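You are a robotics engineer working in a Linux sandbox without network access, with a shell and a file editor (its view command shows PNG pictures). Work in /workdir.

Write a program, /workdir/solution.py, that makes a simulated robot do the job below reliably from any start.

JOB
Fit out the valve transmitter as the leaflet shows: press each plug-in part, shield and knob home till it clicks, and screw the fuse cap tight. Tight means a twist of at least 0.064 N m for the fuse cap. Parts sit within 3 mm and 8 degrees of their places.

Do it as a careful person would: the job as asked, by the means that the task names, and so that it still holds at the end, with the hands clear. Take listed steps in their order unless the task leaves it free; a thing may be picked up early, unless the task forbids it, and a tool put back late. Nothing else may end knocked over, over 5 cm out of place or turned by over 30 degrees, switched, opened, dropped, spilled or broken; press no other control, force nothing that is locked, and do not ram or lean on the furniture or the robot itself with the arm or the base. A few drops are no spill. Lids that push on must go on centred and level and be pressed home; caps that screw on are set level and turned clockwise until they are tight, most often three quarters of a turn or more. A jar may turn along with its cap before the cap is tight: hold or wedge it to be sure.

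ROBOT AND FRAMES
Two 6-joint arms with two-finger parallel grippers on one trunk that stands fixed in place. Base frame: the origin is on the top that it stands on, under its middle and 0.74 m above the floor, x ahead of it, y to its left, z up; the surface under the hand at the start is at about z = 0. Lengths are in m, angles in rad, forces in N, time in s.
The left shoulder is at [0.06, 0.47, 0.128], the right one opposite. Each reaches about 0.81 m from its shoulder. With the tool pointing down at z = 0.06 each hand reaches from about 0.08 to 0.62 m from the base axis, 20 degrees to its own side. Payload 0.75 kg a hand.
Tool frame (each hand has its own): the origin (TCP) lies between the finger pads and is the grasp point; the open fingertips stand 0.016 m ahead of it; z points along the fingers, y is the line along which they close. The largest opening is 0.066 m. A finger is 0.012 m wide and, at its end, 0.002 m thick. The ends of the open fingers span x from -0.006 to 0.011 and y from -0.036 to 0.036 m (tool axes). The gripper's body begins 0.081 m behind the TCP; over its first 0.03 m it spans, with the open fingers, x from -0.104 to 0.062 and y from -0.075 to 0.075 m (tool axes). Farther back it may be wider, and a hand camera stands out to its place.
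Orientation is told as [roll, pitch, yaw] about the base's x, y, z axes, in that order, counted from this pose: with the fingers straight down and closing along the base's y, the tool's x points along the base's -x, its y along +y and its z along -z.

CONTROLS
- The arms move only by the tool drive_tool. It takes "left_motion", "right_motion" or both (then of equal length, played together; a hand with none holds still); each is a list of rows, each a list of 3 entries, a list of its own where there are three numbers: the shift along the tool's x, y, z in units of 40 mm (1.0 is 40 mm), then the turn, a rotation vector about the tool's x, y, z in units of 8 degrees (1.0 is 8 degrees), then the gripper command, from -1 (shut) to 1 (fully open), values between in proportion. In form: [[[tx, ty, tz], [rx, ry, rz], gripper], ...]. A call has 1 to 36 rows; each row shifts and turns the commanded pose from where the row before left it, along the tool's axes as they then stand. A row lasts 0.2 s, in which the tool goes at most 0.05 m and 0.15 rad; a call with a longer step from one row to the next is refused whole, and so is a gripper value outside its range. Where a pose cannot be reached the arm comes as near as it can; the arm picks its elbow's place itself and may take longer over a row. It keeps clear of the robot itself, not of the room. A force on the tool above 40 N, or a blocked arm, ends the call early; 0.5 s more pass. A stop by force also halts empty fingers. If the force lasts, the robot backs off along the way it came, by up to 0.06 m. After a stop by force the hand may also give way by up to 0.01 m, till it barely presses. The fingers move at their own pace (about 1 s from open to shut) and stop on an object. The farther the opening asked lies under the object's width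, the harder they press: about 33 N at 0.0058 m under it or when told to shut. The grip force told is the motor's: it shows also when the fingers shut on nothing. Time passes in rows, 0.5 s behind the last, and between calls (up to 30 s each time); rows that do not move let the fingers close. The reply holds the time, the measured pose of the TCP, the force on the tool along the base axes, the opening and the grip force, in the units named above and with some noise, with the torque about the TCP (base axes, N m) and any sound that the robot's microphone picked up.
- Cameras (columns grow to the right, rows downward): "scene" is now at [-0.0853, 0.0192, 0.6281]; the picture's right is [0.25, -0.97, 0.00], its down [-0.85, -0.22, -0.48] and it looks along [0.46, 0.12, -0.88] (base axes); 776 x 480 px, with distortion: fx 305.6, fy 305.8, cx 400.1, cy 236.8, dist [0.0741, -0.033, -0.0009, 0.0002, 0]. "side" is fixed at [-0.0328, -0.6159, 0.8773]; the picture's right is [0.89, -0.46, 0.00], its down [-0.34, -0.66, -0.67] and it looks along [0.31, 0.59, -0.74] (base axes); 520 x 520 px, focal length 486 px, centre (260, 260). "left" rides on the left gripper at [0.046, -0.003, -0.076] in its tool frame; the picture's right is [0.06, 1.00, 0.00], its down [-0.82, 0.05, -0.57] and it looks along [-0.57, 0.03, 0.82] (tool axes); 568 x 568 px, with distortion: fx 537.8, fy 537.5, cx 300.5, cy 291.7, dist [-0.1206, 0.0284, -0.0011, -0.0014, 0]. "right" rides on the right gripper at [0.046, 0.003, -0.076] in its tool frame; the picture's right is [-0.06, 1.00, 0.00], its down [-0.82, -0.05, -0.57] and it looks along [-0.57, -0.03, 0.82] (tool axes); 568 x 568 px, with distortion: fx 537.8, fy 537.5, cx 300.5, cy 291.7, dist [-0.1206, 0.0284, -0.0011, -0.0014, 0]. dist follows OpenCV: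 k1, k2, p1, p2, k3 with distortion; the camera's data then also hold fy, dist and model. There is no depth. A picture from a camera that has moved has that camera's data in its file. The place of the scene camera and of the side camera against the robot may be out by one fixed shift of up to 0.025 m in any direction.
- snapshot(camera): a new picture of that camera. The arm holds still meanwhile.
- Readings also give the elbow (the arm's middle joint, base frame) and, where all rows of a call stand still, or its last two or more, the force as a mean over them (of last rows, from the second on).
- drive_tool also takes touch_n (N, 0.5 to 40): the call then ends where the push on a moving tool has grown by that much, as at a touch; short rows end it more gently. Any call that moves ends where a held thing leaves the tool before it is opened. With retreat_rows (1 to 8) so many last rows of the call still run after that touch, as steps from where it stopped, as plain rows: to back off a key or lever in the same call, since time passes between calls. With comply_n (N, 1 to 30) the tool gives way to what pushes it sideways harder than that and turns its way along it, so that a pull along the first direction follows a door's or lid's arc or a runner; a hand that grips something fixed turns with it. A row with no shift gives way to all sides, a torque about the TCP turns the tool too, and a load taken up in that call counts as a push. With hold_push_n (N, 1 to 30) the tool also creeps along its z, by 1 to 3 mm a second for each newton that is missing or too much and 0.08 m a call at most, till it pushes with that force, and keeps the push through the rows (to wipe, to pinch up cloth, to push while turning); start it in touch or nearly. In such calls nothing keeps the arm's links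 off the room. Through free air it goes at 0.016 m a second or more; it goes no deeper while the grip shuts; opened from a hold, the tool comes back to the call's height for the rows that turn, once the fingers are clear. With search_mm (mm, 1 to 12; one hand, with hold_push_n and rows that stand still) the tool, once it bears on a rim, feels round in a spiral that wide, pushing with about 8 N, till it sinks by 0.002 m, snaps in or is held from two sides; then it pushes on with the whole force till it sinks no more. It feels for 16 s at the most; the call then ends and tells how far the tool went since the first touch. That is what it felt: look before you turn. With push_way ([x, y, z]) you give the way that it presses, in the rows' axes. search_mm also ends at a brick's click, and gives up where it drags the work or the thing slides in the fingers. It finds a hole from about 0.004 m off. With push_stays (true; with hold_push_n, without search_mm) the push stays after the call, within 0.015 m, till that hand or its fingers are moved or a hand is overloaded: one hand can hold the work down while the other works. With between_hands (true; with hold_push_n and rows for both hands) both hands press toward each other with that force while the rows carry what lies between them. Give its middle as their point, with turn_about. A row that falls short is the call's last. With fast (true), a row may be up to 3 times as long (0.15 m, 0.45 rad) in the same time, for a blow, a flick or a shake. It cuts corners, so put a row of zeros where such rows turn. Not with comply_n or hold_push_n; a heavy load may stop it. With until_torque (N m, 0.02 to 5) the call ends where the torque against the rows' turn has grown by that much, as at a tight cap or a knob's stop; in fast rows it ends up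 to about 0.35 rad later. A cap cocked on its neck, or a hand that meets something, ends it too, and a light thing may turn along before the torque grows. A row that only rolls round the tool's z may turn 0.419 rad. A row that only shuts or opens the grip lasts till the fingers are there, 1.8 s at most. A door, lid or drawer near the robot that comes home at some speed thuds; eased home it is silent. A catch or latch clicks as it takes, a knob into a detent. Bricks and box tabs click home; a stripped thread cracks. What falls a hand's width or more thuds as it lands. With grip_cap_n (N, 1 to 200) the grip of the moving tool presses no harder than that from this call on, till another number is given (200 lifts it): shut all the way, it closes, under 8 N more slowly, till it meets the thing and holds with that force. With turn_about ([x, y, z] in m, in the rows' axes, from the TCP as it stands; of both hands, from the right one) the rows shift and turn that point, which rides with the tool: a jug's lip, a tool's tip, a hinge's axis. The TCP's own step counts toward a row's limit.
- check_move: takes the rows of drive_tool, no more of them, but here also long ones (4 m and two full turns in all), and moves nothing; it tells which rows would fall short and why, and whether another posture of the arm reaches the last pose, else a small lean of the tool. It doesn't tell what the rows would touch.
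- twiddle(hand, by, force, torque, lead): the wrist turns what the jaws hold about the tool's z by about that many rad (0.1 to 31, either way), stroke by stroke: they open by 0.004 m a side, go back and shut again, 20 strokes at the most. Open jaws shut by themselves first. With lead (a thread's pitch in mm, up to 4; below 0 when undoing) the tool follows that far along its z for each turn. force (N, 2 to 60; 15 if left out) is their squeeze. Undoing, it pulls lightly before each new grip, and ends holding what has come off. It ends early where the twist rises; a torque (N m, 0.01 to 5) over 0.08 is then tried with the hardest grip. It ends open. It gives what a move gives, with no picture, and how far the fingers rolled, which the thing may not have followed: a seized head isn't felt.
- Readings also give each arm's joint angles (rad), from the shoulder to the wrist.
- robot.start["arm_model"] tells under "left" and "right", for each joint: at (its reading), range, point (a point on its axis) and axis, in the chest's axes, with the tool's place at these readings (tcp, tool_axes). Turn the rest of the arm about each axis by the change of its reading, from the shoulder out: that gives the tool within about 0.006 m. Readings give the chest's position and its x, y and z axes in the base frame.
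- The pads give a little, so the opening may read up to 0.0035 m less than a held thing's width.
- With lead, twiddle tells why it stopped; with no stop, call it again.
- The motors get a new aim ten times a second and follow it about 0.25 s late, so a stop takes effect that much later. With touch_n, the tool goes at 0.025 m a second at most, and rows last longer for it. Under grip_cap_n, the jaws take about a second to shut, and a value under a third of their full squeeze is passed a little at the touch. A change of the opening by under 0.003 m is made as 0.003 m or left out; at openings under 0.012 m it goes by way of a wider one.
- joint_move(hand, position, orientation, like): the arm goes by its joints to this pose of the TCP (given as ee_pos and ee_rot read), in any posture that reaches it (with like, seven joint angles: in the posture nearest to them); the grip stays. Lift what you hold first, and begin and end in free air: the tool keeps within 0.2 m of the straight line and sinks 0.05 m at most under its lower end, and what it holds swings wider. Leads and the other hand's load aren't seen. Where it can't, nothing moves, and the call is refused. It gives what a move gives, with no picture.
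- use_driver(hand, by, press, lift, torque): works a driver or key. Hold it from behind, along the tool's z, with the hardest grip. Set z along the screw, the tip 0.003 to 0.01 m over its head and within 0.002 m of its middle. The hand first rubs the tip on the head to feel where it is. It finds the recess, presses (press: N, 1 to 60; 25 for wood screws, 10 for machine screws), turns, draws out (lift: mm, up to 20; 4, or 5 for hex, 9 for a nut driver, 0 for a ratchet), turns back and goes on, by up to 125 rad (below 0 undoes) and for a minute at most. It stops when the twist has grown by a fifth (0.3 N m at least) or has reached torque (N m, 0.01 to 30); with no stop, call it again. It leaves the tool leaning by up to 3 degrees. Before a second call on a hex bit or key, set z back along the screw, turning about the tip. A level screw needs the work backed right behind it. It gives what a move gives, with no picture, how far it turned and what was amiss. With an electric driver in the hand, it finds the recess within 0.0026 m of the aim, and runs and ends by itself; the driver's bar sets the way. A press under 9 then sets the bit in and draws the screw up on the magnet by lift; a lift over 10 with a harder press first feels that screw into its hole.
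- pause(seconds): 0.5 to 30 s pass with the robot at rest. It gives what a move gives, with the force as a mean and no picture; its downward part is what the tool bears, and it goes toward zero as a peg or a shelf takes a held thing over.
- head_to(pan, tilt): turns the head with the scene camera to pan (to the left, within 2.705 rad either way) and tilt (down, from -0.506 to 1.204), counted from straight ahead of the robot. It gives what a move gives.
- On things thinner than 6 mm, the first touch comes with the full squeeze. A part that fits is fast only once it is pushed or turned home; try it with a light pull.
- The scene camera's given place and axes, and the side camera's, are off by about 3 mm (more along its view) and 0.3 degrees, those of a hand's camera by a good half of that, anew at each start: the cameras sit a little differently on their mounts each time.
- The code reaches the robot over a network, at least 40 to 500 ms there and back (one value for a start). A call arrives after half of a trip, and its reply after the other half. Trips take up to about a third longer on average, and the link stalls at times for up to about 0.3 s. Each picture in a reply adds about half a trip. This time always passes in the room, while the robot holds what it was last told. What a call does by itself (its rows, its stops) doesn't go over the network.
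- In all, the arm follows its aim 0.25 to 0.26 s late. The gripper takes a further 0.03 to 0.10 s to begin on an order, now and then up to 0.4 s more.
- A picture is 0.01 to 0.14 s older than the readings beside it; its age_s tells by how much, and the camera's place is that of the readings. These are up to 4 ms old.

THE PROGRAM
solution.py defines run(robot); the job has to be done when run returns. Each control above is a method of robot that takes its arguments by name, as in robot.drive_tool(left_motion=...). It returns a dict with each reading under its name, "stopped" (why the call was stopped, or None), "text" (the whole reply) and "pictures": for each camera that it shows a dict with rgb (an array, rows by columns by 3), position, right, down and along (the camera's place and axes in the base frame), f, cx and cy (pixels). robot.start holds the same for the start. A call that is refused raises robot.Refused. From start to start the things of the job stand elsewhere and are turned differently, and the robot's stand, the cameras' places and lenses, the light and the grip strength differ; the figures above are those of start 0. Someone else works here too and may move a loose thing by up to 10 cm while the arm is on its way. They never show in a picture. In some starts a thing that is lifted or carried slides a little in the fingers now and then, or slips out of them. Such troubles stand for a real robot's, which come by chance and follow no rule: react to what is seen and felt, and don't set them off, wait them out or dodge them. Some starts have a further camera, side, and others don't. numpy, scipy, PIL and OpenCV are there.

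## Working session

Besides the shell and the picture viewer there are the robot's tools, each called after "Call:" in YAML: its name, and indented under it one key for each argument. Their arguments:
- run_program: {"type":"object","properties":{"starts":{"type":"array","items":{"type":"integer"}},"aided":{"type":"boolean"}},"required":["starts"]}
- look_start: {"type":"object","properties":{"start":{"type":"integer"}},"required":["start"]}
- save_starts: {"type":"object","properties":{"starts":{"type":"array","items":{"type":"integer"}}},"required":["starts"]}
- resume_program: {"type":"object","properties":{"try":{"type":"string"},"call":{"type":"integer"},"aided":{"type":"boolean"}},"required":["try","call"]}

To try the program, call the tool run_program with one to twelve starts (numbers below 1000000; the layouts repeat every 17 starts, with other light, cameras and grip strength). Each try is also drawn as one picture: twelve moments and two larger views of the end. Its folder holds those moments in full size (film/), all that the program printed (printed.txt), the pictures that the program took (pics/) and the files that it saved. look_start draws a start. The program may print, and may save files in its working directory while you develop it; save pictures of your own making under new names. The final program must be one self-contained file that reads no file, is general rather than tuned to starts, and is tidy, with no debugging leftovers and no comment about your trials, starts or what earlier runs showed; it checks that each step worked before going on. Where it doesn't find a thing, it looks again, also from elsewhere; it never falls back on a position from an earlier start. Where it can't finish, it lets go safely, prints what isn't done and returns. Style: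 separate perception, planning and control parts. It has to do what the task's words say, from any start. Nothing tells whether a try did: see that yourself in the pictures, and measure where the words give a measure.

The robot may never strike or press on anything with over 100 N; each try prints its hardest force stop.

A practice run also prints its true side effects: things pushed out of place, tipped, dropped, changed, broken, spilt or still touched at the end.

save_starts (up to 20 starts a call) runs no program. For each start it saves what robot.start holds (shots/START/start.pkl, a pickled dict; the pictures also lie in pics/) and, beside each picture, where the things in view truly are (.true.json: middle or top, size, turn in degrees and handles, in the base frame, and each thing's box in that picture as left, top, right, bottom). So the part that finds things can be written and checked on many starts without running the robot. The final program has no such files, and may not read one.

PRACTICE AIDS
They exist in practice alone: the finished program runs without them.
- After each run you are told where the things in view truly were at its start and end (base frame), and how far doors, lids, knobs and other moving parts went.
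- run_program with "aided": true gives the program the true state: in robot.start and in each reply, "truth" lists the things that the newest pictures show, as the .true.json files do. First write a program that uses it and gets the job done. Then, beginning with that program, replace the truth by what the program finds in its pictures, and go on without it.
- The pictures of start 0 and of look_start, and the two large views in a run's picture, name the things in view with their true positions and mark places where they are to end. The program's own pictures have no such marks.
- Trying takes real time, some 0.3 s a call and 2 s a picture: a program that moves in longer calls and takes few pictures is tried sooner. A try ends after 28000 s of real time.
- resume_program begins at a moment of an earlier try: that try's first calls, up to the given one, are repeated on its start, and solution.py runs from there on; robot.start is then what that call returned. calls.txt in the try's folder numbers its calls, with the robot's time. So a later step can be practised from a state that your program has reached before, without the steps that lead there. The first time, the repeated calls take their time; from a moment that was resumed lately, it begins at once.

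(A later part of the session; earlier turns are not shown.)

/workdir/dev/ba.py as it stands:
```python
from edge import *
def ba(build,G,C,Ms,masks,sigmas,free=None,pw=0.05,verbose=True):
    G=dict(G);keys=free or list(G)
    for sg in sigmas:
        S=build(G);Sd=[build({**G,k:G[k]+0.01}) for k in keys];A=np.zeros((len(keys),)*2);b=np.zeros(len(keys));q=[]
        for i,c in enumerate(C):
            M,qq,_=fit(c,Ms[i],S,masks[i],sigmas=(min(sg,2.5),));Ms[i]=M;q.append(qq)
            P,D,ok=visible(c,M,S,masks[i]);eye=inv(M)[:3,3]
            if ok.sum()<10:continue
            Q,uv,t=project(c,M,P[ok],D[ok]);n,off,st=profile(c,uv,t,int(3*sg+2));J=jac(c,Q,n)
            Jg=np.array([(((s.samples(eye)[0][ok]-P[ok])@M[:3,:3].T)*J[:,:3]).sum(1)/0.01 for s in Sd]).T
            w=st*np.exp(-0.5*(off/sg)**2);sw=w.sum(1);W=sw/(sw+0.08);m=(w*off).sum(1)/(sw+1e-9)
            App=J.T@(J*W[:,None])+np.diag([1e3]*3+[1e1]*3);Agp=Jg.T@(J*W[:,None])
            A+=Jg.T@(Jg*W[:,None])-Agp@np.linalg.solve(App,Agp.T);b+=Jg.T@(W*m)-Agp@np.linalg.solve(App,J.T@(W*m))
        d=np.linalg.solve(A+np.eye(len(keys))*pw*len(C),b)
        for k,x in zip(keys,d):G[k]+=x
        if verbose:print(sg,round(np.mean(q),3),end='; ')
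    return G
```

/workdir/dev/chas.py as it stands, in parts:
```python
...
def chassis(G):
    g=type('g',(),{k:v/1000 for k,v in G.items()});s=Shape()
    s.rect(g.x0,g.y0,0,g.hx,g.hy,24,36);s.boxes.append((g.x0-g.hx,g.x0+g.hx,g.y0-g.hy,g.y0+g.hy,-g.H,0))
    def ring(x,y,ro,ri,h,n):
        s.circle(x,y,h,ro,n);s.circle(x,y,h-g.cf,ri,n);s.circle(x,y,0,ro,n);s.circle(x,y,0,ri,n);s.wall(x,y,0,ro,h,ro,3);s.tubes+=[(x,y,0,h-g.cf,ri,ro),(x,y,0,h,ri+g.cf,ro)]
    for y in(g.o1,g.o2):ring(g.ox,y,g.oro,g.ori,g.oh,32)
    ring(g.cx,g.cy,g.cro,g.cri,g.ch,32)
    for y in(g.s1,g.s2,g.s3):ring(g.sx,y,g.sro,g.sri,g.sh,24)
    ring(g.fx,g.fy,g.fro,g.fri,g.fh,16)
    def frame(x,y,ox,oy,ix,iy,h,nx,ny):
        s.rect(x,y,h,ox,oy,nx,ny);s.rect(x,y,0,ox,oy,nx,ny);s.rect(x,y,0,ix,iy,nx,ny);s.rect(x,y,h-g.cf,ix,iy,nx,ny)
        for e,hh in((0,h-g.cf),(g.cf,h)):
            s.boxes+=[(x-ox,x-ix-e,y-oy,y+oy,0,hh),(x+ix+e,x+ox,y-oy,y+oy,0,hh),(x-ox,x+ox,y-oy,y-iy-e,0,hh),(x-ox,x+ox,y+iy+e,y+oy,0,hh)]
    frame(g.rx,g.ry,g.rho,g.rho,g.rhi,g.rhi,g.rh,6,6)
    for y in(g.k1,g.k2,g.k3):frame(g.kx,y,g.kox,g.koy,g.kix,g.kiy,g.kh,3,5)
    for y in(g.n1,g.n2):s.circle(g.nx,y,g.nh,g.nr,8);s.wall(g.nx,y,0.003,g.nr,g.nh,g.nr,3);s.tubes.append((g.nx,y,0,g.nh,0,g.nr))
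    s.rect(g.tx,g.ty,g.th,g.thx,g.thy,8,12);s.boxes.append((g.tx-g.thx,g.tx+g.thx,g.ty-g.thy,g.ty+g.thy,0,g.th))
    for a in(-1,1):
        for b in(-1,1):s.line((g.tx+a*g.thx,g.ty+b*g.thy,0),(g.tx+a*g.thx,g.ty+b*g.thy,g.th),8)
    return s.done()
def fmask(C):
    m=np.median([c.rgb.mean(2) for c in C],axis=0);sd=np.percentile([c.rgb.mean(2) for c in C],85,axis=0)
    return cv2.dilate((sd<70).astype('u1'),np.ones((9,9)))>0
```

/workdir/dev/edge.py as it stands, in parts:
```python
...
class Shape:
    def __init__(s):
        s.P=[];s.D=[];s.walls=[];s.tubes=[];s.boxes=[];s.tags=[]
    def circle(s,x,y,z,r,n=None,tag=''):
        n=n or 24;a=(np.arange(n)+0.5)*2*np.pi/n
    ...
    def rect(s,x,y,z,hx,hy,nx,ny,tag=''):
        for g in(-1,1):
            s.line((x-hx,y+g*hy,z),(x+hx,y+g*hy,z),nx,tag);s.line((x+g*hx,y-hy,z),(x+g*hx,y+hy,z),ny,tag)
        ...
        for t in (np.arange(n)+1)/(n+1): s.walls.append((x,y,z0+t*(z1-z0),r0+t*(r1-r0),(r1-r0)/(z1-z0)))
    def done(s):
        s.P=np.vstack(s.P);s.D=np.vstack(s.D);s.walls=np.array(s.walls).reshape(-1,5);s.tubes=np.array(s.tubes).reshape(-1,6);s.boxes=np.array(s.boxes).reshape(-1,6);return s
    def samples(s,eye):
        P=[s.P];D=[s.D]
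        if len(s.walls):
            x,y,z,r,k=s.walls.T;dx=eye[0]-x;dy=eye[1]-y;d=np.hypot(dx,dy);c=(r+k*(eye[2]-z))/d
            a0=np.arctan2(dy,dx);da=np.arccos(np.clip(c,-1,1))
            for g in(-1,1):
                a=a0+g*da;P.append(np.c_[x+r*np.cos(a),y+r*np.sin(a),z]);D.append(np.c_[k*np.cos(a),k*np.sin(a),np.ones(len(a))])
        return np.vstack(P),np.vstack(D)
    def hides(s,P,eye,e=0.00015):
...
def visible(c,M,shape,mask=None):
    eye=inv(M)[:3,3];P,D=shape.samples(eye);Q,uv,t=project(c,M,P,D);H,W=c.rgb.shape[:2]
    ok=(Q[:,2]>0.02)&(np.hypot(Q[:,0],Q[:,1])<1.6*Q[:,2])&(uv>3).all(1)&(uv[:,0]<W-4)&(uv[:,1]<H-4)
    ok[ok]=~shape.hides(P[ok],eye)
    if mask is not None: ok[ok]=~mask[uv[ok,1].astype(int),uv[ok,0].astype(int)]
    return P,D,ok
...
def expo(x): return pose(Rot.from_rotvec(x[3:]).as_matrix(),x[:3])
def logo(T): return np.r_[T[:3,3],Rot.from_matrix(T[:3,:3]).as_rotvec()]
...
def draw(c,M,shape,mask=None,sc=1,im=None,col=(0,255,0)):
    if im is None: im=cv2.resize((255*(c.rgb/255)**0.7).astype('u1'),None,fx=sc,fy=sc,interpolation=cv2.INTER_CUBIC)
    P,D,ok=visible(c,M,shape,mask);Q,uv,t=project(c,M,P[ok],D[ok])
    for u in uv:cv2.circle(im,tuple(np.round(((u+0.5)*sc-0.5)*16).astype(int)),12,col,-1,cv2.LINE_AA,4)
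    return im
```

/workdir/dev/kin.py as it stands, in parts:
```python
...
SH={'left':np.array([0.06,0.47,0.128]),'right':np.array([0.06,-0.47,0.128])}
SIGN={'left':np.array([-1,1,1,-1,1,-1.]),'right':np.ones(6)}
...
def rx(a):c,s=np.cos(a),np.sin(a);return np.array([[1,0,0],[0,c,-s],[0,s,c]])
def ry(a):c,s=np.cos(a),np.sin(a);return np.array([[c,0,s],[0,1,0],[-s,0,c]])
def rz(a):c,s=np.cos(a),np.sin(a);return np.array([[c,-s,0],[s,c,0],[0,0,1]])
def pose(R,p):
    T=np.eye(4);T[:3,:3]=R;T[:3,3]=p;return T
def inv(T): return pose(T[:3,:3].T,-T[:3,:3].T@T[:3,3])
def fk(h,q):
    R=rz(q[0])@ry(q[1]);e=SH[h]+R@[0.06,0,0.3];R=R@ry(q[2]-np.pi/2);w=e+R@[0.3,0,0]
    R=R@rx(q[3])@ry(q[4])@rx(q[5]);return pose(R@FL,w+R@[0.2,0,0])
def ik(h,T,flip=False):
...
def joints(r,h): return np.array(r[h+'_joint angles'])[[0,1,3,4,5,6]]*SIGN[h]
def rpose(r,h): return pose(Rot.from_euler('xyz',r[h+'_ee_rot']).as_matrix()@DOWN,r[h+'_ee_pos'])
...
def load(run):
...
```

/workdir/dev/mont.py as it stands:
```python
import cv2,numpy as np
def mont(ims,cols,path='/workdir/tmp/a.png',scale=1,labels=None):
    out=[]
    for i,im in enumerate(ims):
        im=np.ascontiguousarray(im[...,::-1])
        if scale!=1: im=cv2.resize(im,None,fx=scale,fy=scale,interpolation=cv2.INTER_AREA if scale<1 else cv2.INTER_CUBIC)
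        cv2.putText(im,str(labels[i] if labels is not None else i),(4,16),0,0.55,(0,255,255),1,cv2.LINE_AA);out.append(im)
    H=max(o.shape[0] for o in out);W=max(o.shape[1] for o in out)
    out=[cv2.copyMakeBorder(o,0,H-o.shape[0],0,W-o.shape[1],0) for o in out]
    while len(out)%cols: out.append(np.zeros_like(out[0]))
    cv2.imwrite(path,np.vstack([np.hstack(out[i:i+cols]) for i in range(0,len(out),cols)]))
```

View /workdir/tmp/a.png

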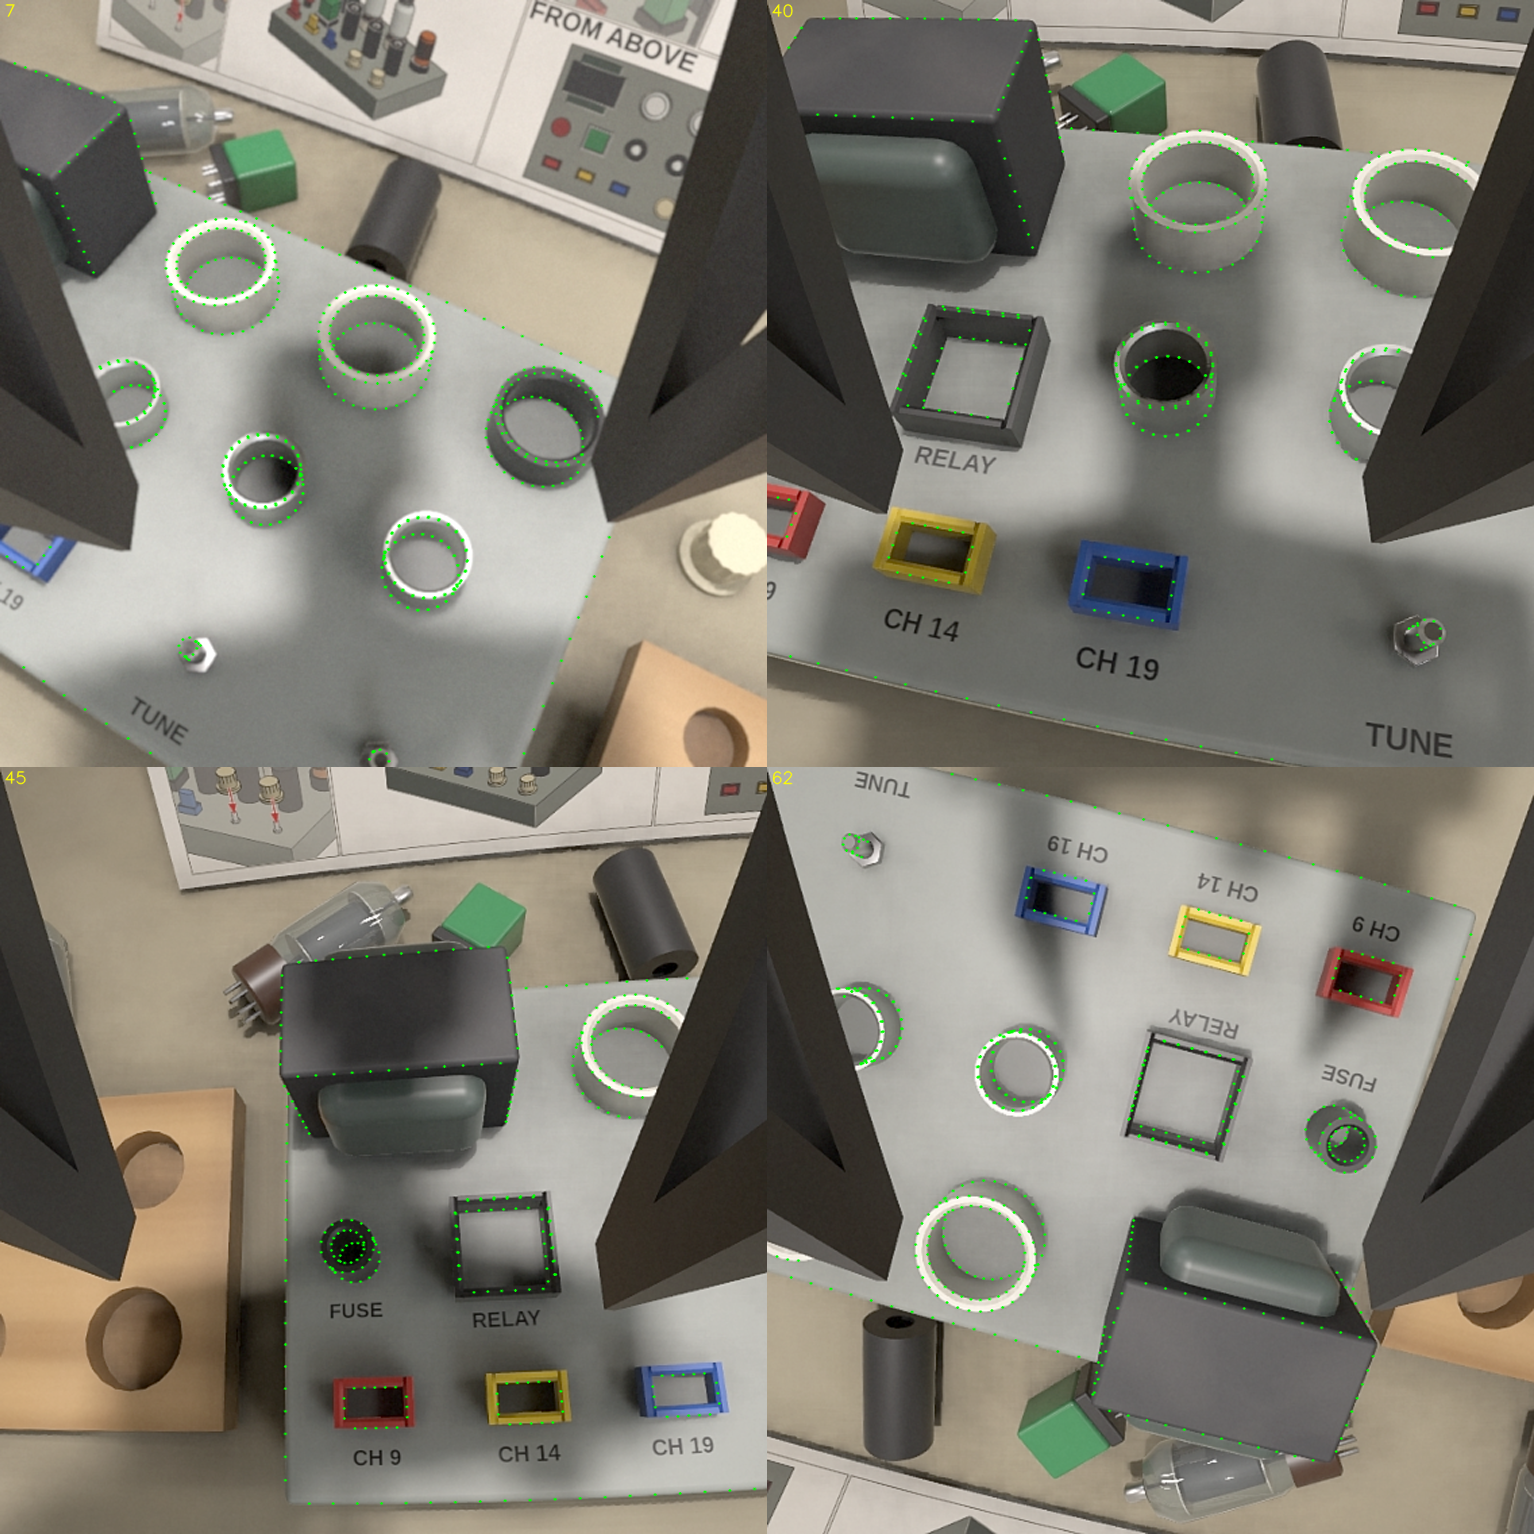

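```bash
cd /workdir/dev; python3 - <<'E'
s=open('edge.py').read()
s=s.replace("s.tags=[]\n","s.tags=[];s.bev=[]\n",1)
s=s.replace("    def done(s):\n","""    def block(s,lo,hi,r,ns,skip=()):
        lo=np.array(lo);hi=np.array(hi);E=np.eye(3);s.boxes.append(np.c_[lo+0.3*r,hi-0.3*r].ravel())
        for k in range(3):
            i,j=(k+1)%3,(k+2)%3
            for a in(-1,1):
                for b in(-1,1):
                    for t in (np.arange(ns[k])+1)/(ns[k]+1):
                        p=(lo+hi)/2+(a*E[i]+b*E[j])*((hi-lo)/2-r);p[k]=lo[k]+t*(hi[k]-lo[k]);s.bev.append(np.r_[p,E[k],a*E[i],b*E[j],r])
    def done(s):
        s.bev=np.array(s.bev).reshape(-1,13)
""")
s=s.replace("        return np.vstack(P),np.vstack(D)","""        if len(s.bev):
            p,d,a,b,r=np.split(s.bev,[3,6,9,12],1);n=np.cross(d,eye-p);n/=np.linalg.norm(n,axis=1)[:,None];n*=np.sign((n*(a+b)).sum(1))[:,None]
            ok=((n*a).sum(1)>0)&((n*b).sum(1)>0);P.append(np.where(ok[:,None],p+r*n,eye));D.append(d)
        return np.vstack(P),np.vstack(D)""")
s=s.replace("    eye=inv(M)[:3,3];P,D=shape.samples(eye);Q,uv,t","    eye=inv(M)[:3,3];P,D=shape.samples(eye);P=P+1e-7;Q,uv,t")
open('edge.py','w').write(s)
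s=open('chas.py').read()
s=s.replace("s.rect(g.x0,g.y0,0,g.hx,g.hy,24,36);s.boxes.append((g.x0-g.hx,g.x0+g.hx,g.y0-g.hy,g.y0+g.hy,-g.H,0))","s.block((g.x0-g.hx,g.y0-g.hy,-g.H),(g.x0+g.hx,g.y0+g.hy,0),g.rb,(24,36,3))")
i=s.index("    s.rect(g.tx");j=s.index("    return s.done()")
s=s[:i]+"    s.block((g.tx-g.thx,g.ty-g.thy,-0.002),(g.tx+g.thx,g.ty+g.thy,g.th),g.trb,(8,12,10));s.boxes.append((g.tx-0.034,g.tx+0.034,g.ty-0.027,g.ty+0.027,0.01,0.05))\n"+s[j:]
open('chas.py','w').write(s)
s=open('ba.py').read()
s=s.replace("(s.samples(eye)[0][ok]-P[ok])","(s.samples(eye)[0][ok]+1e-7-P[ok]).clip(-3e-5,3e-5)")
open('ba.py','w').write(s)
E
export OMP_NUM_THREADS=1 OPENBLAS_NUM_THREADS=1
cat > t2.py <<'E'
from chas import *
from ba import *
from mont import *
import pickle,time
C=load(5)[:72];mk={h:fmask([c for c in C if c.name==h]) for h in SH}
G,Ms=pickle.load(open('/workdir/tmp/G.pkl','rb'))
G.update(rb=2,trb=1.5,cri=15.6,sro=13.5,sri=11,sh=18.5,rho=18.2,rhi=14.6,rh=16.5,kox=8.5,koy=13.5,kix=5,kiy=10,kh=10,cf=1.5)
G=ba(chassis,G,C,Ms,[mk[c.name] for c in C],[1.5]*6+[1.2]*6+[1,1,1,1,1,1,.8,.8,.8,.8,.7,.7],pw=0.02)
print({k:round(float(v),2) for k,v in G.items()});S=chassis(G)
pickle.dump((G,Ms),open('/workdir/tmp/G2.pkl','wb'))
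I=[40,62]
mont([draw(C[i],Ms[i],S,mk[C[i].name],1.35)[::-1,::-1] for i in I],2,labels=I)
E
time python3 t2.py 2>&1 | tail -5
```

```text
1.5 0.828; 1.5 0.85; 1.5 0.86; 1.5 0.866; 1.5 0.87; 1.5 0.871; 1.2 0.85; 1.2 0.851; 1.2 0.85; 1.2 0.85; 1.2 0.851; 1.2 0.85; 1 0.83; 1 0.83; 1 0.83; 1 0.83; 1 0.829; 1 0.83; 0.8 0.803; 0.8 0.803; 0.8 0.802; 0.8 0.802; 0.7 0.786; 0.7 0.786; {'hx': 103.52, 'hy': 163.82, 'x0': -3.26, 'y0': -4.87, 'ox': 58.04, 'o1': 14.76, 'o2': -57.39, 'cx': 58.12, 'cy': -129.62, 'oro': 22.46, 'ori': 18.24, 'oh': 20.67, 'cro': 20.65, 'cri': 16.75, 'ch': 18.39, 'sx': -9.69, 's1': 14.78, 's2': -48.6, 's3': -111.99, 'sro': 14.72, 'sri': 11.9, 'sh': 17.48, 'rx': -16.26, 'ry': 73.86, 'rho': 19.03, 'rhi': 15.71, 'rh': 13.92, 'fx': -16.25, 'fy': 130.71, 'fro': 9.74, 'fri': 6.01, 'fh': 23.79, 'kx': -70.91, 'k1': 124.12, 'k2': 69.48, 'k3': 14.8, 'kox': 8.67, 'koy': 14.16, 'kix': 5.29, 'kiy': 10.77, 'kh': 10.89, 'nx': -73.1, 'n1': -59.55, 'n2': -127.24, 'nr': 3.28, 'nh': 16.56, 'tx': 57.13, 'ty': 107.78, 'thx': 23.36, 'thy': 40.68, 'th': 63.79, 'cf': 1.59, 'H': 48.47, 'rb': 3.25, 'trb': 4.16}
real	1m12.759s
user	1m11.765s
sys	0m0.927s
```

View /workdir/tmp/a.png

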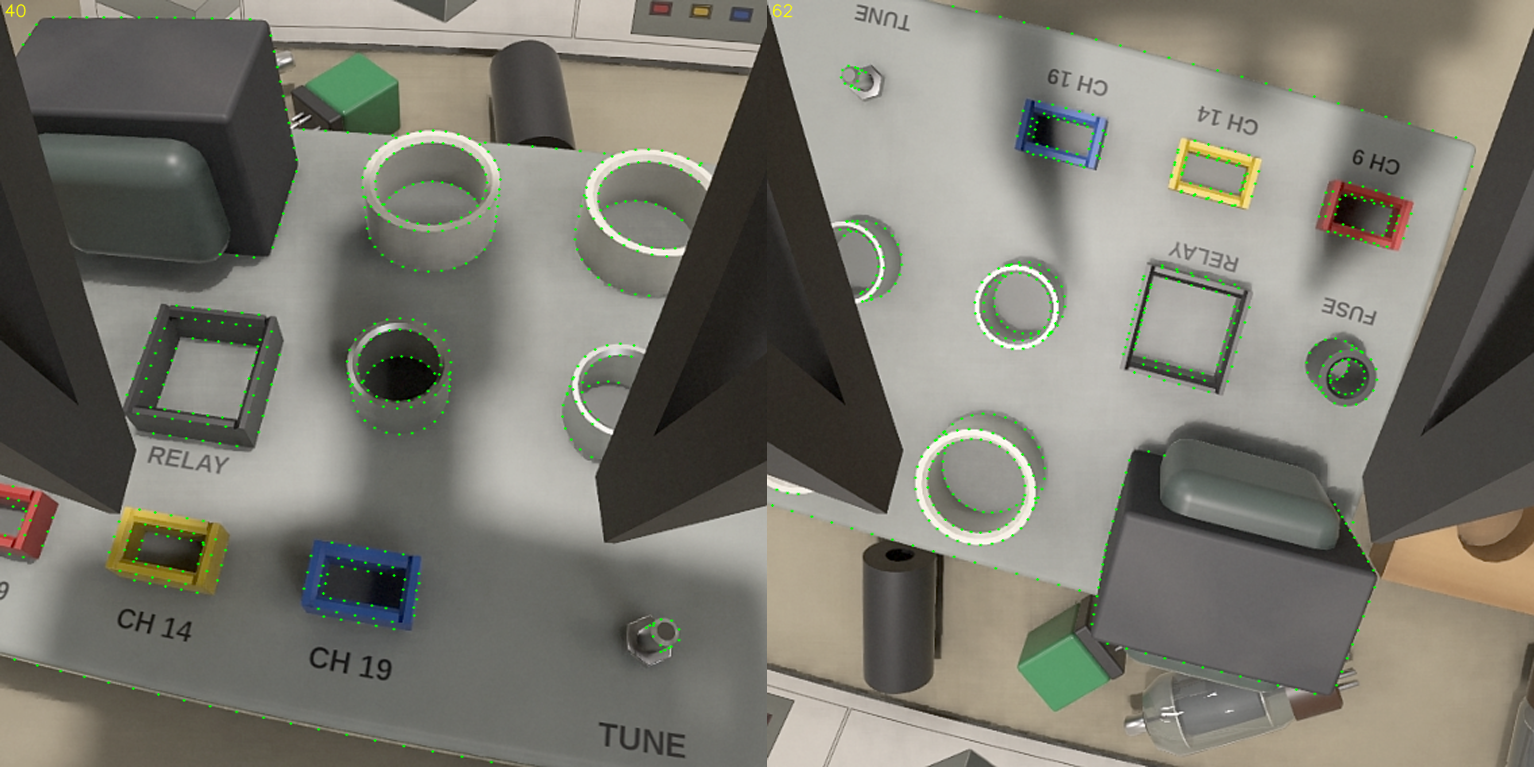

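```bash
cd /workdir/dev; export OMP_NUM_THREADS=1 OPENBLAS_NUM_THREADS=1
cat > t2.py <<'E'
from chas import *
from ba import *
import pickle,time
C=load(5)[:72];mk={h:fmask([c for c in C if c.name==h]) for h in SH}
G,Ms=pickle.load(open('/workdir/tmp/G2.pkl','rb'))
Ms=[M@pose(np.eye(3),[G['x0']/1e3,G['y0']/1e3,0]) for M in Ms]
for M in Ms:M[:3,3]/=1.0933
G={k:v/1.0933 for k,v in G.items()}
F=dict(x0=0,y0=0,ox=56,cx=56,o1=18,o2=-48,cy=-114,sx=-6,s1=18,s2=-40,s3=-98,rx=-12,ry=72,fx=-12,fy=124,kx=-62,k1=118,k2=68,k3=18,nx=-64,n1=-50,n2=-112);G.update(F)
G=ba(chassis,G,C,Ms,[mk[c.name] for c in C],[1,1,1,.8,.8,.8,.7,.7,.6,.6],pw=0.02,free=[k for k in G if k not in F])
print({k:round(float(v),2) for k,v in G.items() if k not in F});S=chassis(G)
pickle.dump((G,Ms),open('/workdir/tmp/G3.pkl','wb'))
E
python3 t2.py 2>&1 | tail -5
cat > t3.py <<'E'
from chas import *
import pickle
from scipy.optimize import least_squares
np.set_printoptions(precision=2,suppress=True,linewidth=200)
C=load(5)[:72];G,Ms=pickle.load(open('/workdir/tmp/G3.pkl','rb'))
MNT={h:expo(np.mean([logo(inv(rpose(c.state,h))@c.T) for c in C if c.name==h],0)) for h in SH}
for h in SH:print(np.round(MNT[h],5).tolist())
W0=pose(np.eye(3),[0.352,0,0.044])
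for h in SH:
    I=[i for i,c in enumerate(C) if c.name==h]
    Q=np.array([joints(C[i].state,h) for i in I])
    print(h,'fk vs read',np.array([logo(inv(fk(h,q))@C[i].T@inv(MNT[h])) for q,i in zip(Q,I)]).std(0)*1000,np.array([logo(inv(fk(h,q))@C[i].T@inv(MNT[h])) for q,i in zip(Q,I)]).mean(0)*1000)
    for i,q in list(zip(I,Q))[::2]:
        Tr=C[i].T@inv(MNT[h]);Tt=W0@inv(Ms[i])@inv(MNT[h]);a=ik(h,Tr,q[4]<0);b=ik(h,Tt,q[4]<0)
        print(i,q,(Tt[:3,3]-Tr[:3,3])*1000,np.degrees(logo(inv(Tr)@Tt)[3:]),np.degrees(b-a) if a is not None and b is not None else None)
E
python3 t3.py
```

```text
1 0.784; 1 0.792; 1 0.799; 0.8 0.772; 0.8 0.772; 0.8 0.772; 0.7 0.756; 0.7 0.756; 0.6 0.737; 0.6 0.737; {'hx': 94.75, 'hy': 149.87, 'oro': 20.55, 'ori': 16.7, 'oh': 18.95, 'cro': 18.85, 'cri': 15.32, 'ch': 16.88, 'sro': 13.47, 'sri': 10.84, 'sh': 15.98, 'rho': 17.4, 'rhi': 14.38, 'rh': 12.77, 'fro': 8.9, 'fri': 5.49, 'fh': 21.85, 'kox': 7.94, 'koy': 12.95, 'kix': 4.83, 'kiy': 9.85, 'kh': 9.91, 'nr': 3.0, 'nh': 15.03, 'tx': 52.27, 'ty': 99.81, 'thx': 22.53, 'thy': 36.83, 'th': 60.06, 'cf': 1.44, 'H': 44.26, 'rb': 2.99, 'trb': 4.68}
[[0.06004, -0.81669, -0.57395, 0.04644], [0.9982, 0.04943, 0.03409, -0.00266], [0.00053, -0.57496, 0.81818, -0.07656], [0.0, 0.0, 0.0, 1.0]]
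[[-0.05968, -0.817, -0.57355, 0.04627], [0.99822, -0.04901, -0.03406, 0.00268], [-0.00028, -0.57456, 0.81846, -0.07624], [0.0, 0.0, 0.0, 1.0]]
left fk vs read [0.43 0.33 0.34 1.42 1.3  1.01] [ 0.11 -0.04 -0.55  0.1  -1.03 -0.66]
36 [-0.97  0.26  1.26 -0.    1.65 -0.07] [ 8.69 15.78 -6.99] [-2.6   1.6  -2.12] [ 1.   -0.43  2.03  2.52  0.17 -0.97]
38 [-1.09  0.19  1.58  0.04  1.25 -0.21] [ 9.9  15.21 -7.74] [-2.49  1.27 -1.2 ] [ 1.16 -0.21  1.75  2.17  0.17 -0.8 ]
40 [-1.09  0.7   0.77 -0.13  1.74 -1.19] [ 8.04 15.56 -7.32] [-2.78 -1.71 -2.38] [ 0.57 -1.23  3.56  2.72 -0.28 -1.12]
42 [-0.96  0.62  0.57 -0.06  2.16 -0.24] [ 6.67 15.33 -6.17] [-2.57  1.27 -3.38] [ 0.76 -2.19  5.41  2.88 -1.34 -0.97]
44 [-0.92  0.54  1.09 -0.    1.76  0.04] [ 7.9  15.19 -5.66] [-2.47  1.9  -2.36] [ 0.77 -0.12  1.64  2.76  0.3  -1.13]
46 [-0.9   0.09  1.45  0.02  1.81  0.16] [ 9.74 15.94 -5.39] [-2.14  2.2  -2.48] [ 1.36 -0.02  1.4   2.82  0.4  -0.55]
48 [-1.03  0.28  1.52 -0.13  1.46 -1.05] [ 8.75 15.84 -7.31] [-2.92 -1.25 -1.56] [ 0.94 -0.05  1.5   2.65  0.58 -0.76]
50 [-1.04  0.43  1.2  -0.03  1.68 -0.2 ] [ 9.15 15.63 -6.21] [-2.83  1.27 -2.18] [ 0.85 -0.4   2.05  2.68  0.19 -1.04]
52 [-0.97  0.17  1.49 -0.01  1.45  0.14] [ 9.28 15.66 -7.74] [-2.03  2.1  -1.62] [ 1.21 -0.09  1.59  2.28  0.3  -0.7 ]
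54 [-0.93  0.73  0.76 -0.22  1.86 -0.86] [ 6.74 15.38 -7.12] [-3.21 -0.61 -2.64] [ 0.58 -0.62  2.48  2.91  0.34 -0.89]
56 [-1.22  0.05  1.71  0.17  1.28 -0.95] [11.22 14.65 -6.48] [-2.94 -0.96 -1.33] [ 1.07 -0.36  1.94  2.59  0.1  -1.3 ]
58 [-1.17  0.22  1.47  0.04  1.42 -0.78] [10.37 15.34 -6.12] [-3.05 -0.39 -1.57] [ 0.98 -0.48  1.94  2.44  0.38 -1.05]
60 [-1.22  0.55  0.9   0.74  1.54  1.8 ] [ 8.57 14.22 -1.98] [ 1.91  1.67 -2.24] [ 0.88 -1.44  3.6   1.96 -0.64 -3.16]
62 [-1.31  0.39  1.33  0.8   1.41  1.54] [10.96 12.34 -0.3 ] [ 1.26  2.1  -1.92] [ 1.05 -0.83  2.37  2.29 -0.44 -2.68]
64 [-1.02  0.1   1.6   0.26  1.06  2.53] [10.32 13.3  -7.55] [ 2.48 -0.71 -0.82] [ 1.4   0.3   0.9   1.48  0.49 -0.55]
66 [-1.09  0.4   1.39  0.67  1.12  1.81] [10.14 12.46 -3.39] [ 1.9   1.56 -1.26] [ 1.   -0.09  1.5   2.45 -0.2  -2.35]
68 [-1.04  0.37  1.08  0.3   1.45  2.27] [ 9.52 14.67 -6.08] [ 2.64  0.3  -1.79] [ 1.13 -0.47  2.    1.73  0.03 -1.41]
70 [-1.05  0.43  1.31  0.38  0.92  2.44] [ 9.04 12.15 -7.31] [ 2.4  -0.33 -0.67] [ 0.89  0.11  1.15  1.91  0.32 -1.47]
right fk vs read [0.45 0.29 0.33 0.87 1.58 0.72] [ 0.15 -0.06 -0.54  0.27 -0.7   0.65]
0 [1.07 0.43 1.02 0.08 1.95 0.38] [ 5.49  6.69 -5.3 ] [0.55 1.42 0.67] [-0.17  3.36 -4.17 -0.01  2.35  0.56]
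2 [1.16 0.84 0.41 0.04 2.01 0.37] [ 5.85  6.23 -6.05] [0.6  1.48 0.58] None
4 [ 0.92  0.85  0.47 -0.01  2.1  -0.05] [ 4.98  6.85 -4.54] [-0.07  1.45  0.59] None
6 [ 0.94  0.1   1.7  -0.01  1.18  0.07] [ 3.74  5.48 -7.51] [0.08 1.33 0.76] [ 0.02  2.35 -1.78  0.02  0.77  0.78]
8 [ 1.02  0.37  1.38 -0.04  1.35  0.45] [ 4.7   5.26 -6.61] [0.64 1.27 0.79] [-0.14  2.63 -2.9  -0.02  1.68  0.64]
10 [ 1.24  0.44  1.02 -0.02  1.72  1.23] [ 6.28  6.03 -6.87] [1.49 0.52 0.64] [-0.46  3.27 -3.97 -0.04  2.27  0.16]
12 [ 1.03  0.12  1.6  -0.05  1.32  0.38] [ 4.5   5.83 -7.06] [0.57 1.34 0.79] [-0.1   2.52 -2.1  -0.02  1.03  0.72]
14 [ 1.27  0.09  1.78 -0.15  0.99  0.44] [ 5.63  3.76 -9.09] [0.74 1.24 0.68] [-0.51  2.25 -1.41 -0.09  0.53  0.35]
16 [ 1.22  0.24  1.46 -0.17  1.27  0.74] [ 5.64  4.62 -7.92] [1.   1.08 0.69] [-0.45  2.41 -2.14  0.06  1.13  0.28]
18 [1.   0.38 1.22 0.   1.61 0.39] [ 4.69  6.03 -6.21] [0.46 1.37 0.68] [-0.12  2.86 -3.24  0.08  1.83  0.57]
20 [ 0.85  0.23  1.44  0.08  1.31 -0.39] [ 3.54  5.9  -6.98] [-0.55  1.23  0.75] [ 0.12  2.39 -2.25  0.04  1.19  0.85]
22 [ 1.22  0.51  1.   -0.09  1.57  0.85] [ 5.85  5.57 -7.36] [1.16 0.97 0.61] [-0.39  3.24 -4.09 -0.01  2.33  0.14]
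24 [ 1.12  0.2   1.54 -0.41  0.63 -2.6 ] [  7.35   3.02 -11.01] [-0.59 -1.33  0.65] [-0.59  2.07 -1.46  0.6   0.66 -0.09]
26 [ 1.2   0.44  1.07 -0.53  1.43 -1.99] [ 5.39  3.86 -8.26] [-1.28 -0.62  0.45] [-0.4   2.48 -2.63  0.13  1.34  0.02]
28 [ 1.02  0.62  0.68 -0.2   1.29 -2.8 ] [ 5.82  4.49 -9.43] [-0.24 -1.29  0.64] [-0.34  3.78 -5.43  0.47  2.85 -0.06]
30 [ 1.24  0.72  0.76 -0.47  1.29 -2.26] [ 6.34  3.5  -9.53] [-1.12 -0.94  0.4 ] [-0.44  3.58 -5.06  0.31  2.59 -0.69]
32 [ 1.09  0.48  1.21 -0.27  1.03 -2.56] [ 6.41  3.16 -9.21] [-0.71 -1.22  0.63] [-0.44  2.48 -2.71  0.31  1.52  0.03]
34 [ 1.28  0.28  1.53 -0.65  0.86 -2.11] [ 8.27  2.55 -9.34] [-1.13 -1.21  0.56] [-0.82  2.17 -1.94  0.8   0.94 -0.47]
```

```bash
cd /workdir/dev; export OMP_NUM_THREADS=1 OPENBLAS_NUM_THREADS=1
cat >> kin.py <<'E'
def grav(q):
    R1=rz(q[0])@ry(q[1]);e=R1@[0.06,0,0.3];R2=R1@ry(q[2]-np.pi/2);w=e+R2@[0.3,0,0];R3=R2@rx(q[3])@ry(q[4]);R4=R3@rx(q[5])
    ms=[(0.79,R1@[0.02,0,0.2],1),(0.85,e+R2@[0.2,0,0],2),(0.75,w+R4@[0.095,0,0.008],5)]
    ax=[np.array([0,0,1.]),R1[:,1],R2[:,1],R2[:,0],R3[:,1],R3[:,0]];pt=[np.zeros(3),np.zeros(3),e,w,w,w]
    return np.array([sum(np.cross(p-pt[j],[0,0,-9.81*m])@ax[j] for m,p,k in ms if k>=j) for j in range(6)])
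E
cat > t3.py <<'E'
from chas import *
import pickle
from scipy.optimize import least_squares
np.set_printoptions(precision=2,suppress=True,linewidth=200)
C=load(5)[:72];G,Ms=pickle.load(open('/workdir/tmp/G3.pkl','rb'))
MNT={h:expo(np.mean([logo(inv(rpose(c.state,h))@c.T) for c in C if c.name==h],0)) for h in SH}
W0=pose(np.eye(3),[0.352,0,0.044]);hs=list(SH)
Q=[ik(c.name,c.T@inv(MNT[c.name]),joints(c.state,c.name)[4]<0) for c in C];Q=[q if q is not None else joints(c.state,c.name) for q,c in zip(Q,C)]
print(np.array([q-joints(c.state,c.name) for q,c in zip(Q,C)]).std(0)*1000)
Gv=[grav(q) for q in Q]
def res(x,mode):
    W=W0@expo(np.r_[x[0:3],0,0,x[3]]);out=[]
    for c,M,q,g in zip(C,Ms,Q,Gv):
        k=hs.index(c.name);p=x[4+k*30:34+k*30];dq=p[:6].copy()
        if mode>=1:dq+=p[12:18]*g
        if mode>=2:dq+=p[18:24]*np.tanh(g/0.03)
        if mode>=3:dq+=p[24:30]*(q-[(2*k-1),0.4,1.2,0,1.5,0])
        T=c.T@inv(MNT[c.name])@inv(fk(c.name,q))@fk(c.name,q+dq)@expo(p[6:12]);Tt=W@inv(M)@inv(MNT[c.name])
        out.append(logo(inv(T)@Tt)*[1e3,1e3,1e3,500,500,500])
    return np.array(out)
pr=np.r_[[.05]*4,np.tile(np.r_[[.03]*6,[.002]*3,[.004]*3,[.03]*6,[.01]*6,[.01]*6],2)]
for mode in range(4):
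    s=least_squares(lambda x:np.r_[res(x,mode).ravel()/0.3,x/pr],np.zeros(64),loss='soft_l1');r=res(s.x,mode)
    print('mode',mode,'rms mm/mrad',r.std(0)*[1,1,1,2,2,2],'W',s.x[:4]*1000)
    for k in(0,1):print(s.x[4+30*k:34+30*k].reshape(5,6)[:2+mode]*1000)
    if mode==1:print((r*[1,1,1,2,2,2])[::4])
E
python3 t3.py
```

```text
[1.15 2.37 4.49 2.46 2.87 2.23]
mode 0 rms mm/mrad [0.24 0.29 0.48 1.27 1.55 1.02] W [-8.92 -8.1   6.4   3.33]
[[-10.08   3.07  -5.53  40.23  37.55 -46.03]
 [  0.19   0.04   1.24  -0.63  -3.1   -0.45]]
[[ 1.9   1.42  5.43  0.94 18.42 10.49]
 [-0.18  1.15 -1.89  1.12 -0.08  0.18]]
mode 1 rms mm/mrad [0.25 0.29 0.41 1.31 1.47 1.  ] W [-8.72 -8.37  6.92  3.12]
[[ -9.63   9.27   3.23  39.83  37.94 -45.42]
 [  0.32   0.04   0.52  -1.1   -3.62  -0.45]
 [ -0.    -0.62  -2.77  -2.95   0.38 -10.35]]
[[  1.19   0.17 -11.59   1.7   19.9   10.12]
 [ -0.14   1.07  -2.2    1.59  -0.4    0.17]
 [  0.     0.15   4.15  -6.01  -6.18   0.3 ]]
[[-0.17  0.2   0.02  0.72  0.42 -0.07]
 [-0.03 -0.09 -0.74  0.11  0.13 -0.91]
 [ 0.14 -0.3  -0.2  -0.3  -0.84  1.58]
 [-0.17  0.22  0.03  0.11  0.04  1.54]
 [ 0.26 -0.48  0.29 -0.88  0.22  0.67]
 [-0.47 -0.01 -0.38 -0.25 -0.62 -0.16]
 [ 0.07  0.26  0.01 -0.35 -0.74  0.82]
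 [ 0.26 -0.48 -0.39  2.38  1.34  0.26]
 [ 0.33  0.07  0.07 -0.78  0.94  0.09]
 [ 0.23 -0.09  0.03 -1.02 -0.12 -0.29]
 [-0.03  0.01 -0.16  0.17 -0.89 -1.05]
 [-0.08 -0.3   0.19 -0.21  1.35  0.46]
 [ 0.2  -0.   -0.16  2.84  0.    2.02]
 [ 0.02  0.06  0.29  0.7   0.23  0.72]
 [ 0.05 -0.18 -0.08 -0.55 -1.07 -0.28]
 [ 0.33 -0.21 -0.04  0.12 -0.32 -0.55]
 [ 0.15  0.12  0.1  -0.1  -1.4   1.83]
 [ 0.23 -0.27 -0.05 -0.55 -0.67 -0.19]]
mode 2 rms mm/mrad [0.25 0.29 0.41 1.31 1.47 0.99] W [-8.73 -8.4   7.03  3.13]
[[ -9.68   8.46   2.61  39.83  38.25 -45.47]
 [  0.32   0.04   0.51  -1.13  -3.62  -0.45]
 [ -0.    -0.63  -2.78  -1.74   1.11  -1.71]
 [ -0.     0.91   0.29  -0.34  -0.13  -8.2 ]]
[[  1.18   0.13 -10.59   1.72  20.    10.08]
 [ -0.11   1.06  -2.27   1.63  -0.39   0.17]
 [  0.     0.15   4.17  -6.19  -5.28  -0.04]
 [  0.     0.01  -1.12   0.03  -0.2   -0.14]]
mode 3 rms mm/mrad [0.24 0.26 0.41 1.25 1.44 0.92] W [-8.75 -8.5   7.21  2.76]
[[ -9.74  12.28  -1.8   39.73  38.02 -45.26]
 [  0.39   0.06   0.39  -1.11  -3.47  -0.45]
 [ -0.    -1.17  -1.68  -5.69   8.89   1.2 ]
 [  0.     1.27  -0.2   -0.27  -0.08   4.93]
 [ -1.66   2.75   0.27  -2.42   3.8    0.55]]
[[  1.19  -0.9  -10.18   1.79  20.58  10.36]
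 [ -0.04   1.03  -2.45   1.73  -0.45   0.17]
 [ -0.     0.28   4.13  -2.64 -14.01  -0.39]
 [  0.    -0.1   -1.08  -0.08  -0.32  -1.48]
 [ -0.69  -0.95  -0.85   2.07  -4.12  -0.09]]
```

```bash
cd /workdir/dev; export OMP_NUM_THREADS=1 OPENBLAS_NUM_THREADS=1
cat > t4.py <<'E'
from kin import *
import pickle
np.set_printoptions(precision=1,suppress=True,linewidth=200)
L=pickle.load(open('../runs/005_start1/log.pkl','rb'));prev={h:joints(L[0][2],h) for h in SH};rows=[]
for i,(n,k,r) in enumerate(L[:-9]):
    if n=='joint_move':
        h=k['hand'];qc=np.array(k['like'])[[0,1,3,4,5,6]]*SIGN[h]
        if L[i+1][0]=='pause':
            q1=joints(r,h);q2=joints(L[i+1][2],h);rows.append((qc,prev[h],q1,q2,grav(qc)))
            if len(rows)%4==0:print(h,np.sign(qc-prev[h]).astype(int),grav(qc)[1:5],(q1-qc)*1000,(q2-qc)*1000,np.round(r['time']-L[i-2][2].get('time',0),1))
        prev[h]=qc
qc,pv,q1,q2,g=map(np.array,zip(*rows))
for j in range(6):
    A=np.c_[np.ones(len(g)),g[:,j],np.sign(qc-pv)[:,j]];ok=np.abs(qc-pv)[:,j]>0.05
    x=np.linalg.lstsq(A[ok],(q2-qc)[ok,j],rcond=None)[0];print(j,x*1000,(A@x-(q2-qc)[:,j])[ok].std()*1000)
E
python3 t4.py
```

```text
right [-1 -1  1  1 -1  1] [ 8.9  3.7 -0.  -0.1] [  3.4  54.3  -0.6  -3.8   0.2 -10.3] [ 1.4 52.3 -0.6  2.2  2.2  0.7] 1.5
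right [ 1  1 -1  1  1  1] [7.2 3.9 0.  0. ] [-0.3  5.6 14.8 -4.2 -6.4 -2.3] [-0.3  6.6 10.8 -4.2 -2.4 -2.3] 1.9
right [-1  1 -1  1 -1 -1] [8.5 3.9 0.  0.1] [ 3.8  6.1 10.8 -3.5  6.5 11.2] [ 3.8  9.1  7.8 -3.5  4.5 10.2] 1.9
right [-1  1 -1  1  1 -1] [ 6.1  4.1 -0.1  0.3] [ 4.4  4.6 14.5 -5.6 -3.8  8.3] [ 3.4  4.6 12.5 -4.6 -1.8  6.3] 1.9
right [ 1 -1  1 -1 -1 -1] [6.9 4.1 0.  0.2] [-2.7 46.9 -5.2  1.5  8.1  8. ] [-2.7 44.9 -0.2  1.5  5.1  3. ] 1.8
right [-1 -1  1  1  1 -1] [7.  3.9 0.  0. ] [ 1.6 43.1 -1.9 -2.3 -9.2  3.6] [ 1.6 40.1  3.1 -0.3 -9.2  2.6] 1.5
right [-1  1 -1  1 -1 -1] [8.3 4.2 0.2 0.3] [ 1.4  8.9  7.7  0.2 12.4  3. ] [ 1.4 10.9  4.7  2.2 10.4  3. ] 1.8
right [ 1 -1  1 -1 -1  1] [6.7 4.2 0.3 0.3] [-1.  48.4 -8.5  6.8 10.5 -6.4] [-1.  47.4 -4.5  6.8  8.5 -6.4] 2.0
right [-1  1 -1  1  1 -1] [7.1 4.1 0.3 0.2] [ 4.7  3.1 17.8 -7.8 -6.7  7.7] [ 4.7  7.1 10.8 -3.8 -0.7  5.7] 1.6
left [ 1  1 -1 -1  1  1] [ 7.8  3.7  0.  -0.2] [-4.3  3.3 18.3  1.9 -9.8 -2.9] [-2.3  5.3 15.3 -0.1 -7.8 -2.9] 2.2
left [ 1 -1  1 -1 -1  1] [4.4 4.  0.1 0.2] [-3.2 32.2 -2.1  1.7  3.5 -4.2] [-1.2 32.2 -1.1  1.7  3.5 -4.2] 2.8
left [-1  1 -1 -1  1 -1] [ 8.6  3.6  0.1 -0. ] [ 5.3 11.8  3.4  1.   1.8  5.8] [ 2.3 15.8  0.4  1.   3.8  3.8] 2.7
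left [ 1 -1  1 -1 -1 -1] [ 6.6  3.8  0.  -0. ] [-1.9 44.  -4.3  1.   6.1  5.3] [-1.9 42.  -2.3  1.   4.1  5.3] 1.7
left [ 1 -1  1  1 -1  1] [ 6.5  3.9  0.  -0. ] [-5.1 43.3 -4.9 -0.9  3.6 -7.5] [-5.1 43.3 -1.9  1.1  3.6 -7.5] 2.0
left [ 1  1 -1 -1  1 -1] [ 7.7  3.8  0.1 -0. ] [-3.3  8.6 10.5  4.4 -1.6  7.3] [-3.3 11.6  5.5  2.4  0.4  5.3] 1.8
left [ 1 -1  1 -1 -1  1] [ 5.   4.1 -0.2  0.3] [-4.5 38.3 -3.9  6.3  6.3 -8.8] [-4.5 36.3  0.1  6.3  4.3 -8.8] 2.1
left [-1 -1  1 -1 -1  1] [ 5.4  4.2 -0.2  0.3] [ 0.9 38.4 -2.1  3.1  0.4 -6.3] [ 0.9 36.4 -0.1  0.1  2.4 -2.3] 1.8
left [ 1 -1 -1 -1  1 -1] [ 6.7  3.9 -0.1  0.1] [ -2.   39.2  16.4   0.7 -11.3   5.9] [-2.  39.2 15.4 -1.3 -9.3  5.9] 2.0
0 [ 0.2  0.  -2.7] 1.2339981594057656
1 [  1.2   3.3 -19.2] 3.0006946697027823
2 [-13.3   4.6  -6. ] 3.628190256326285
3 [-0.4  9.6 -2.3] 2.5621105773508432
4 [-0.6  2.4 -3.6] 4.399384109498413
5 [ 0.4  0.  -4.3] 3.033725075650406
```

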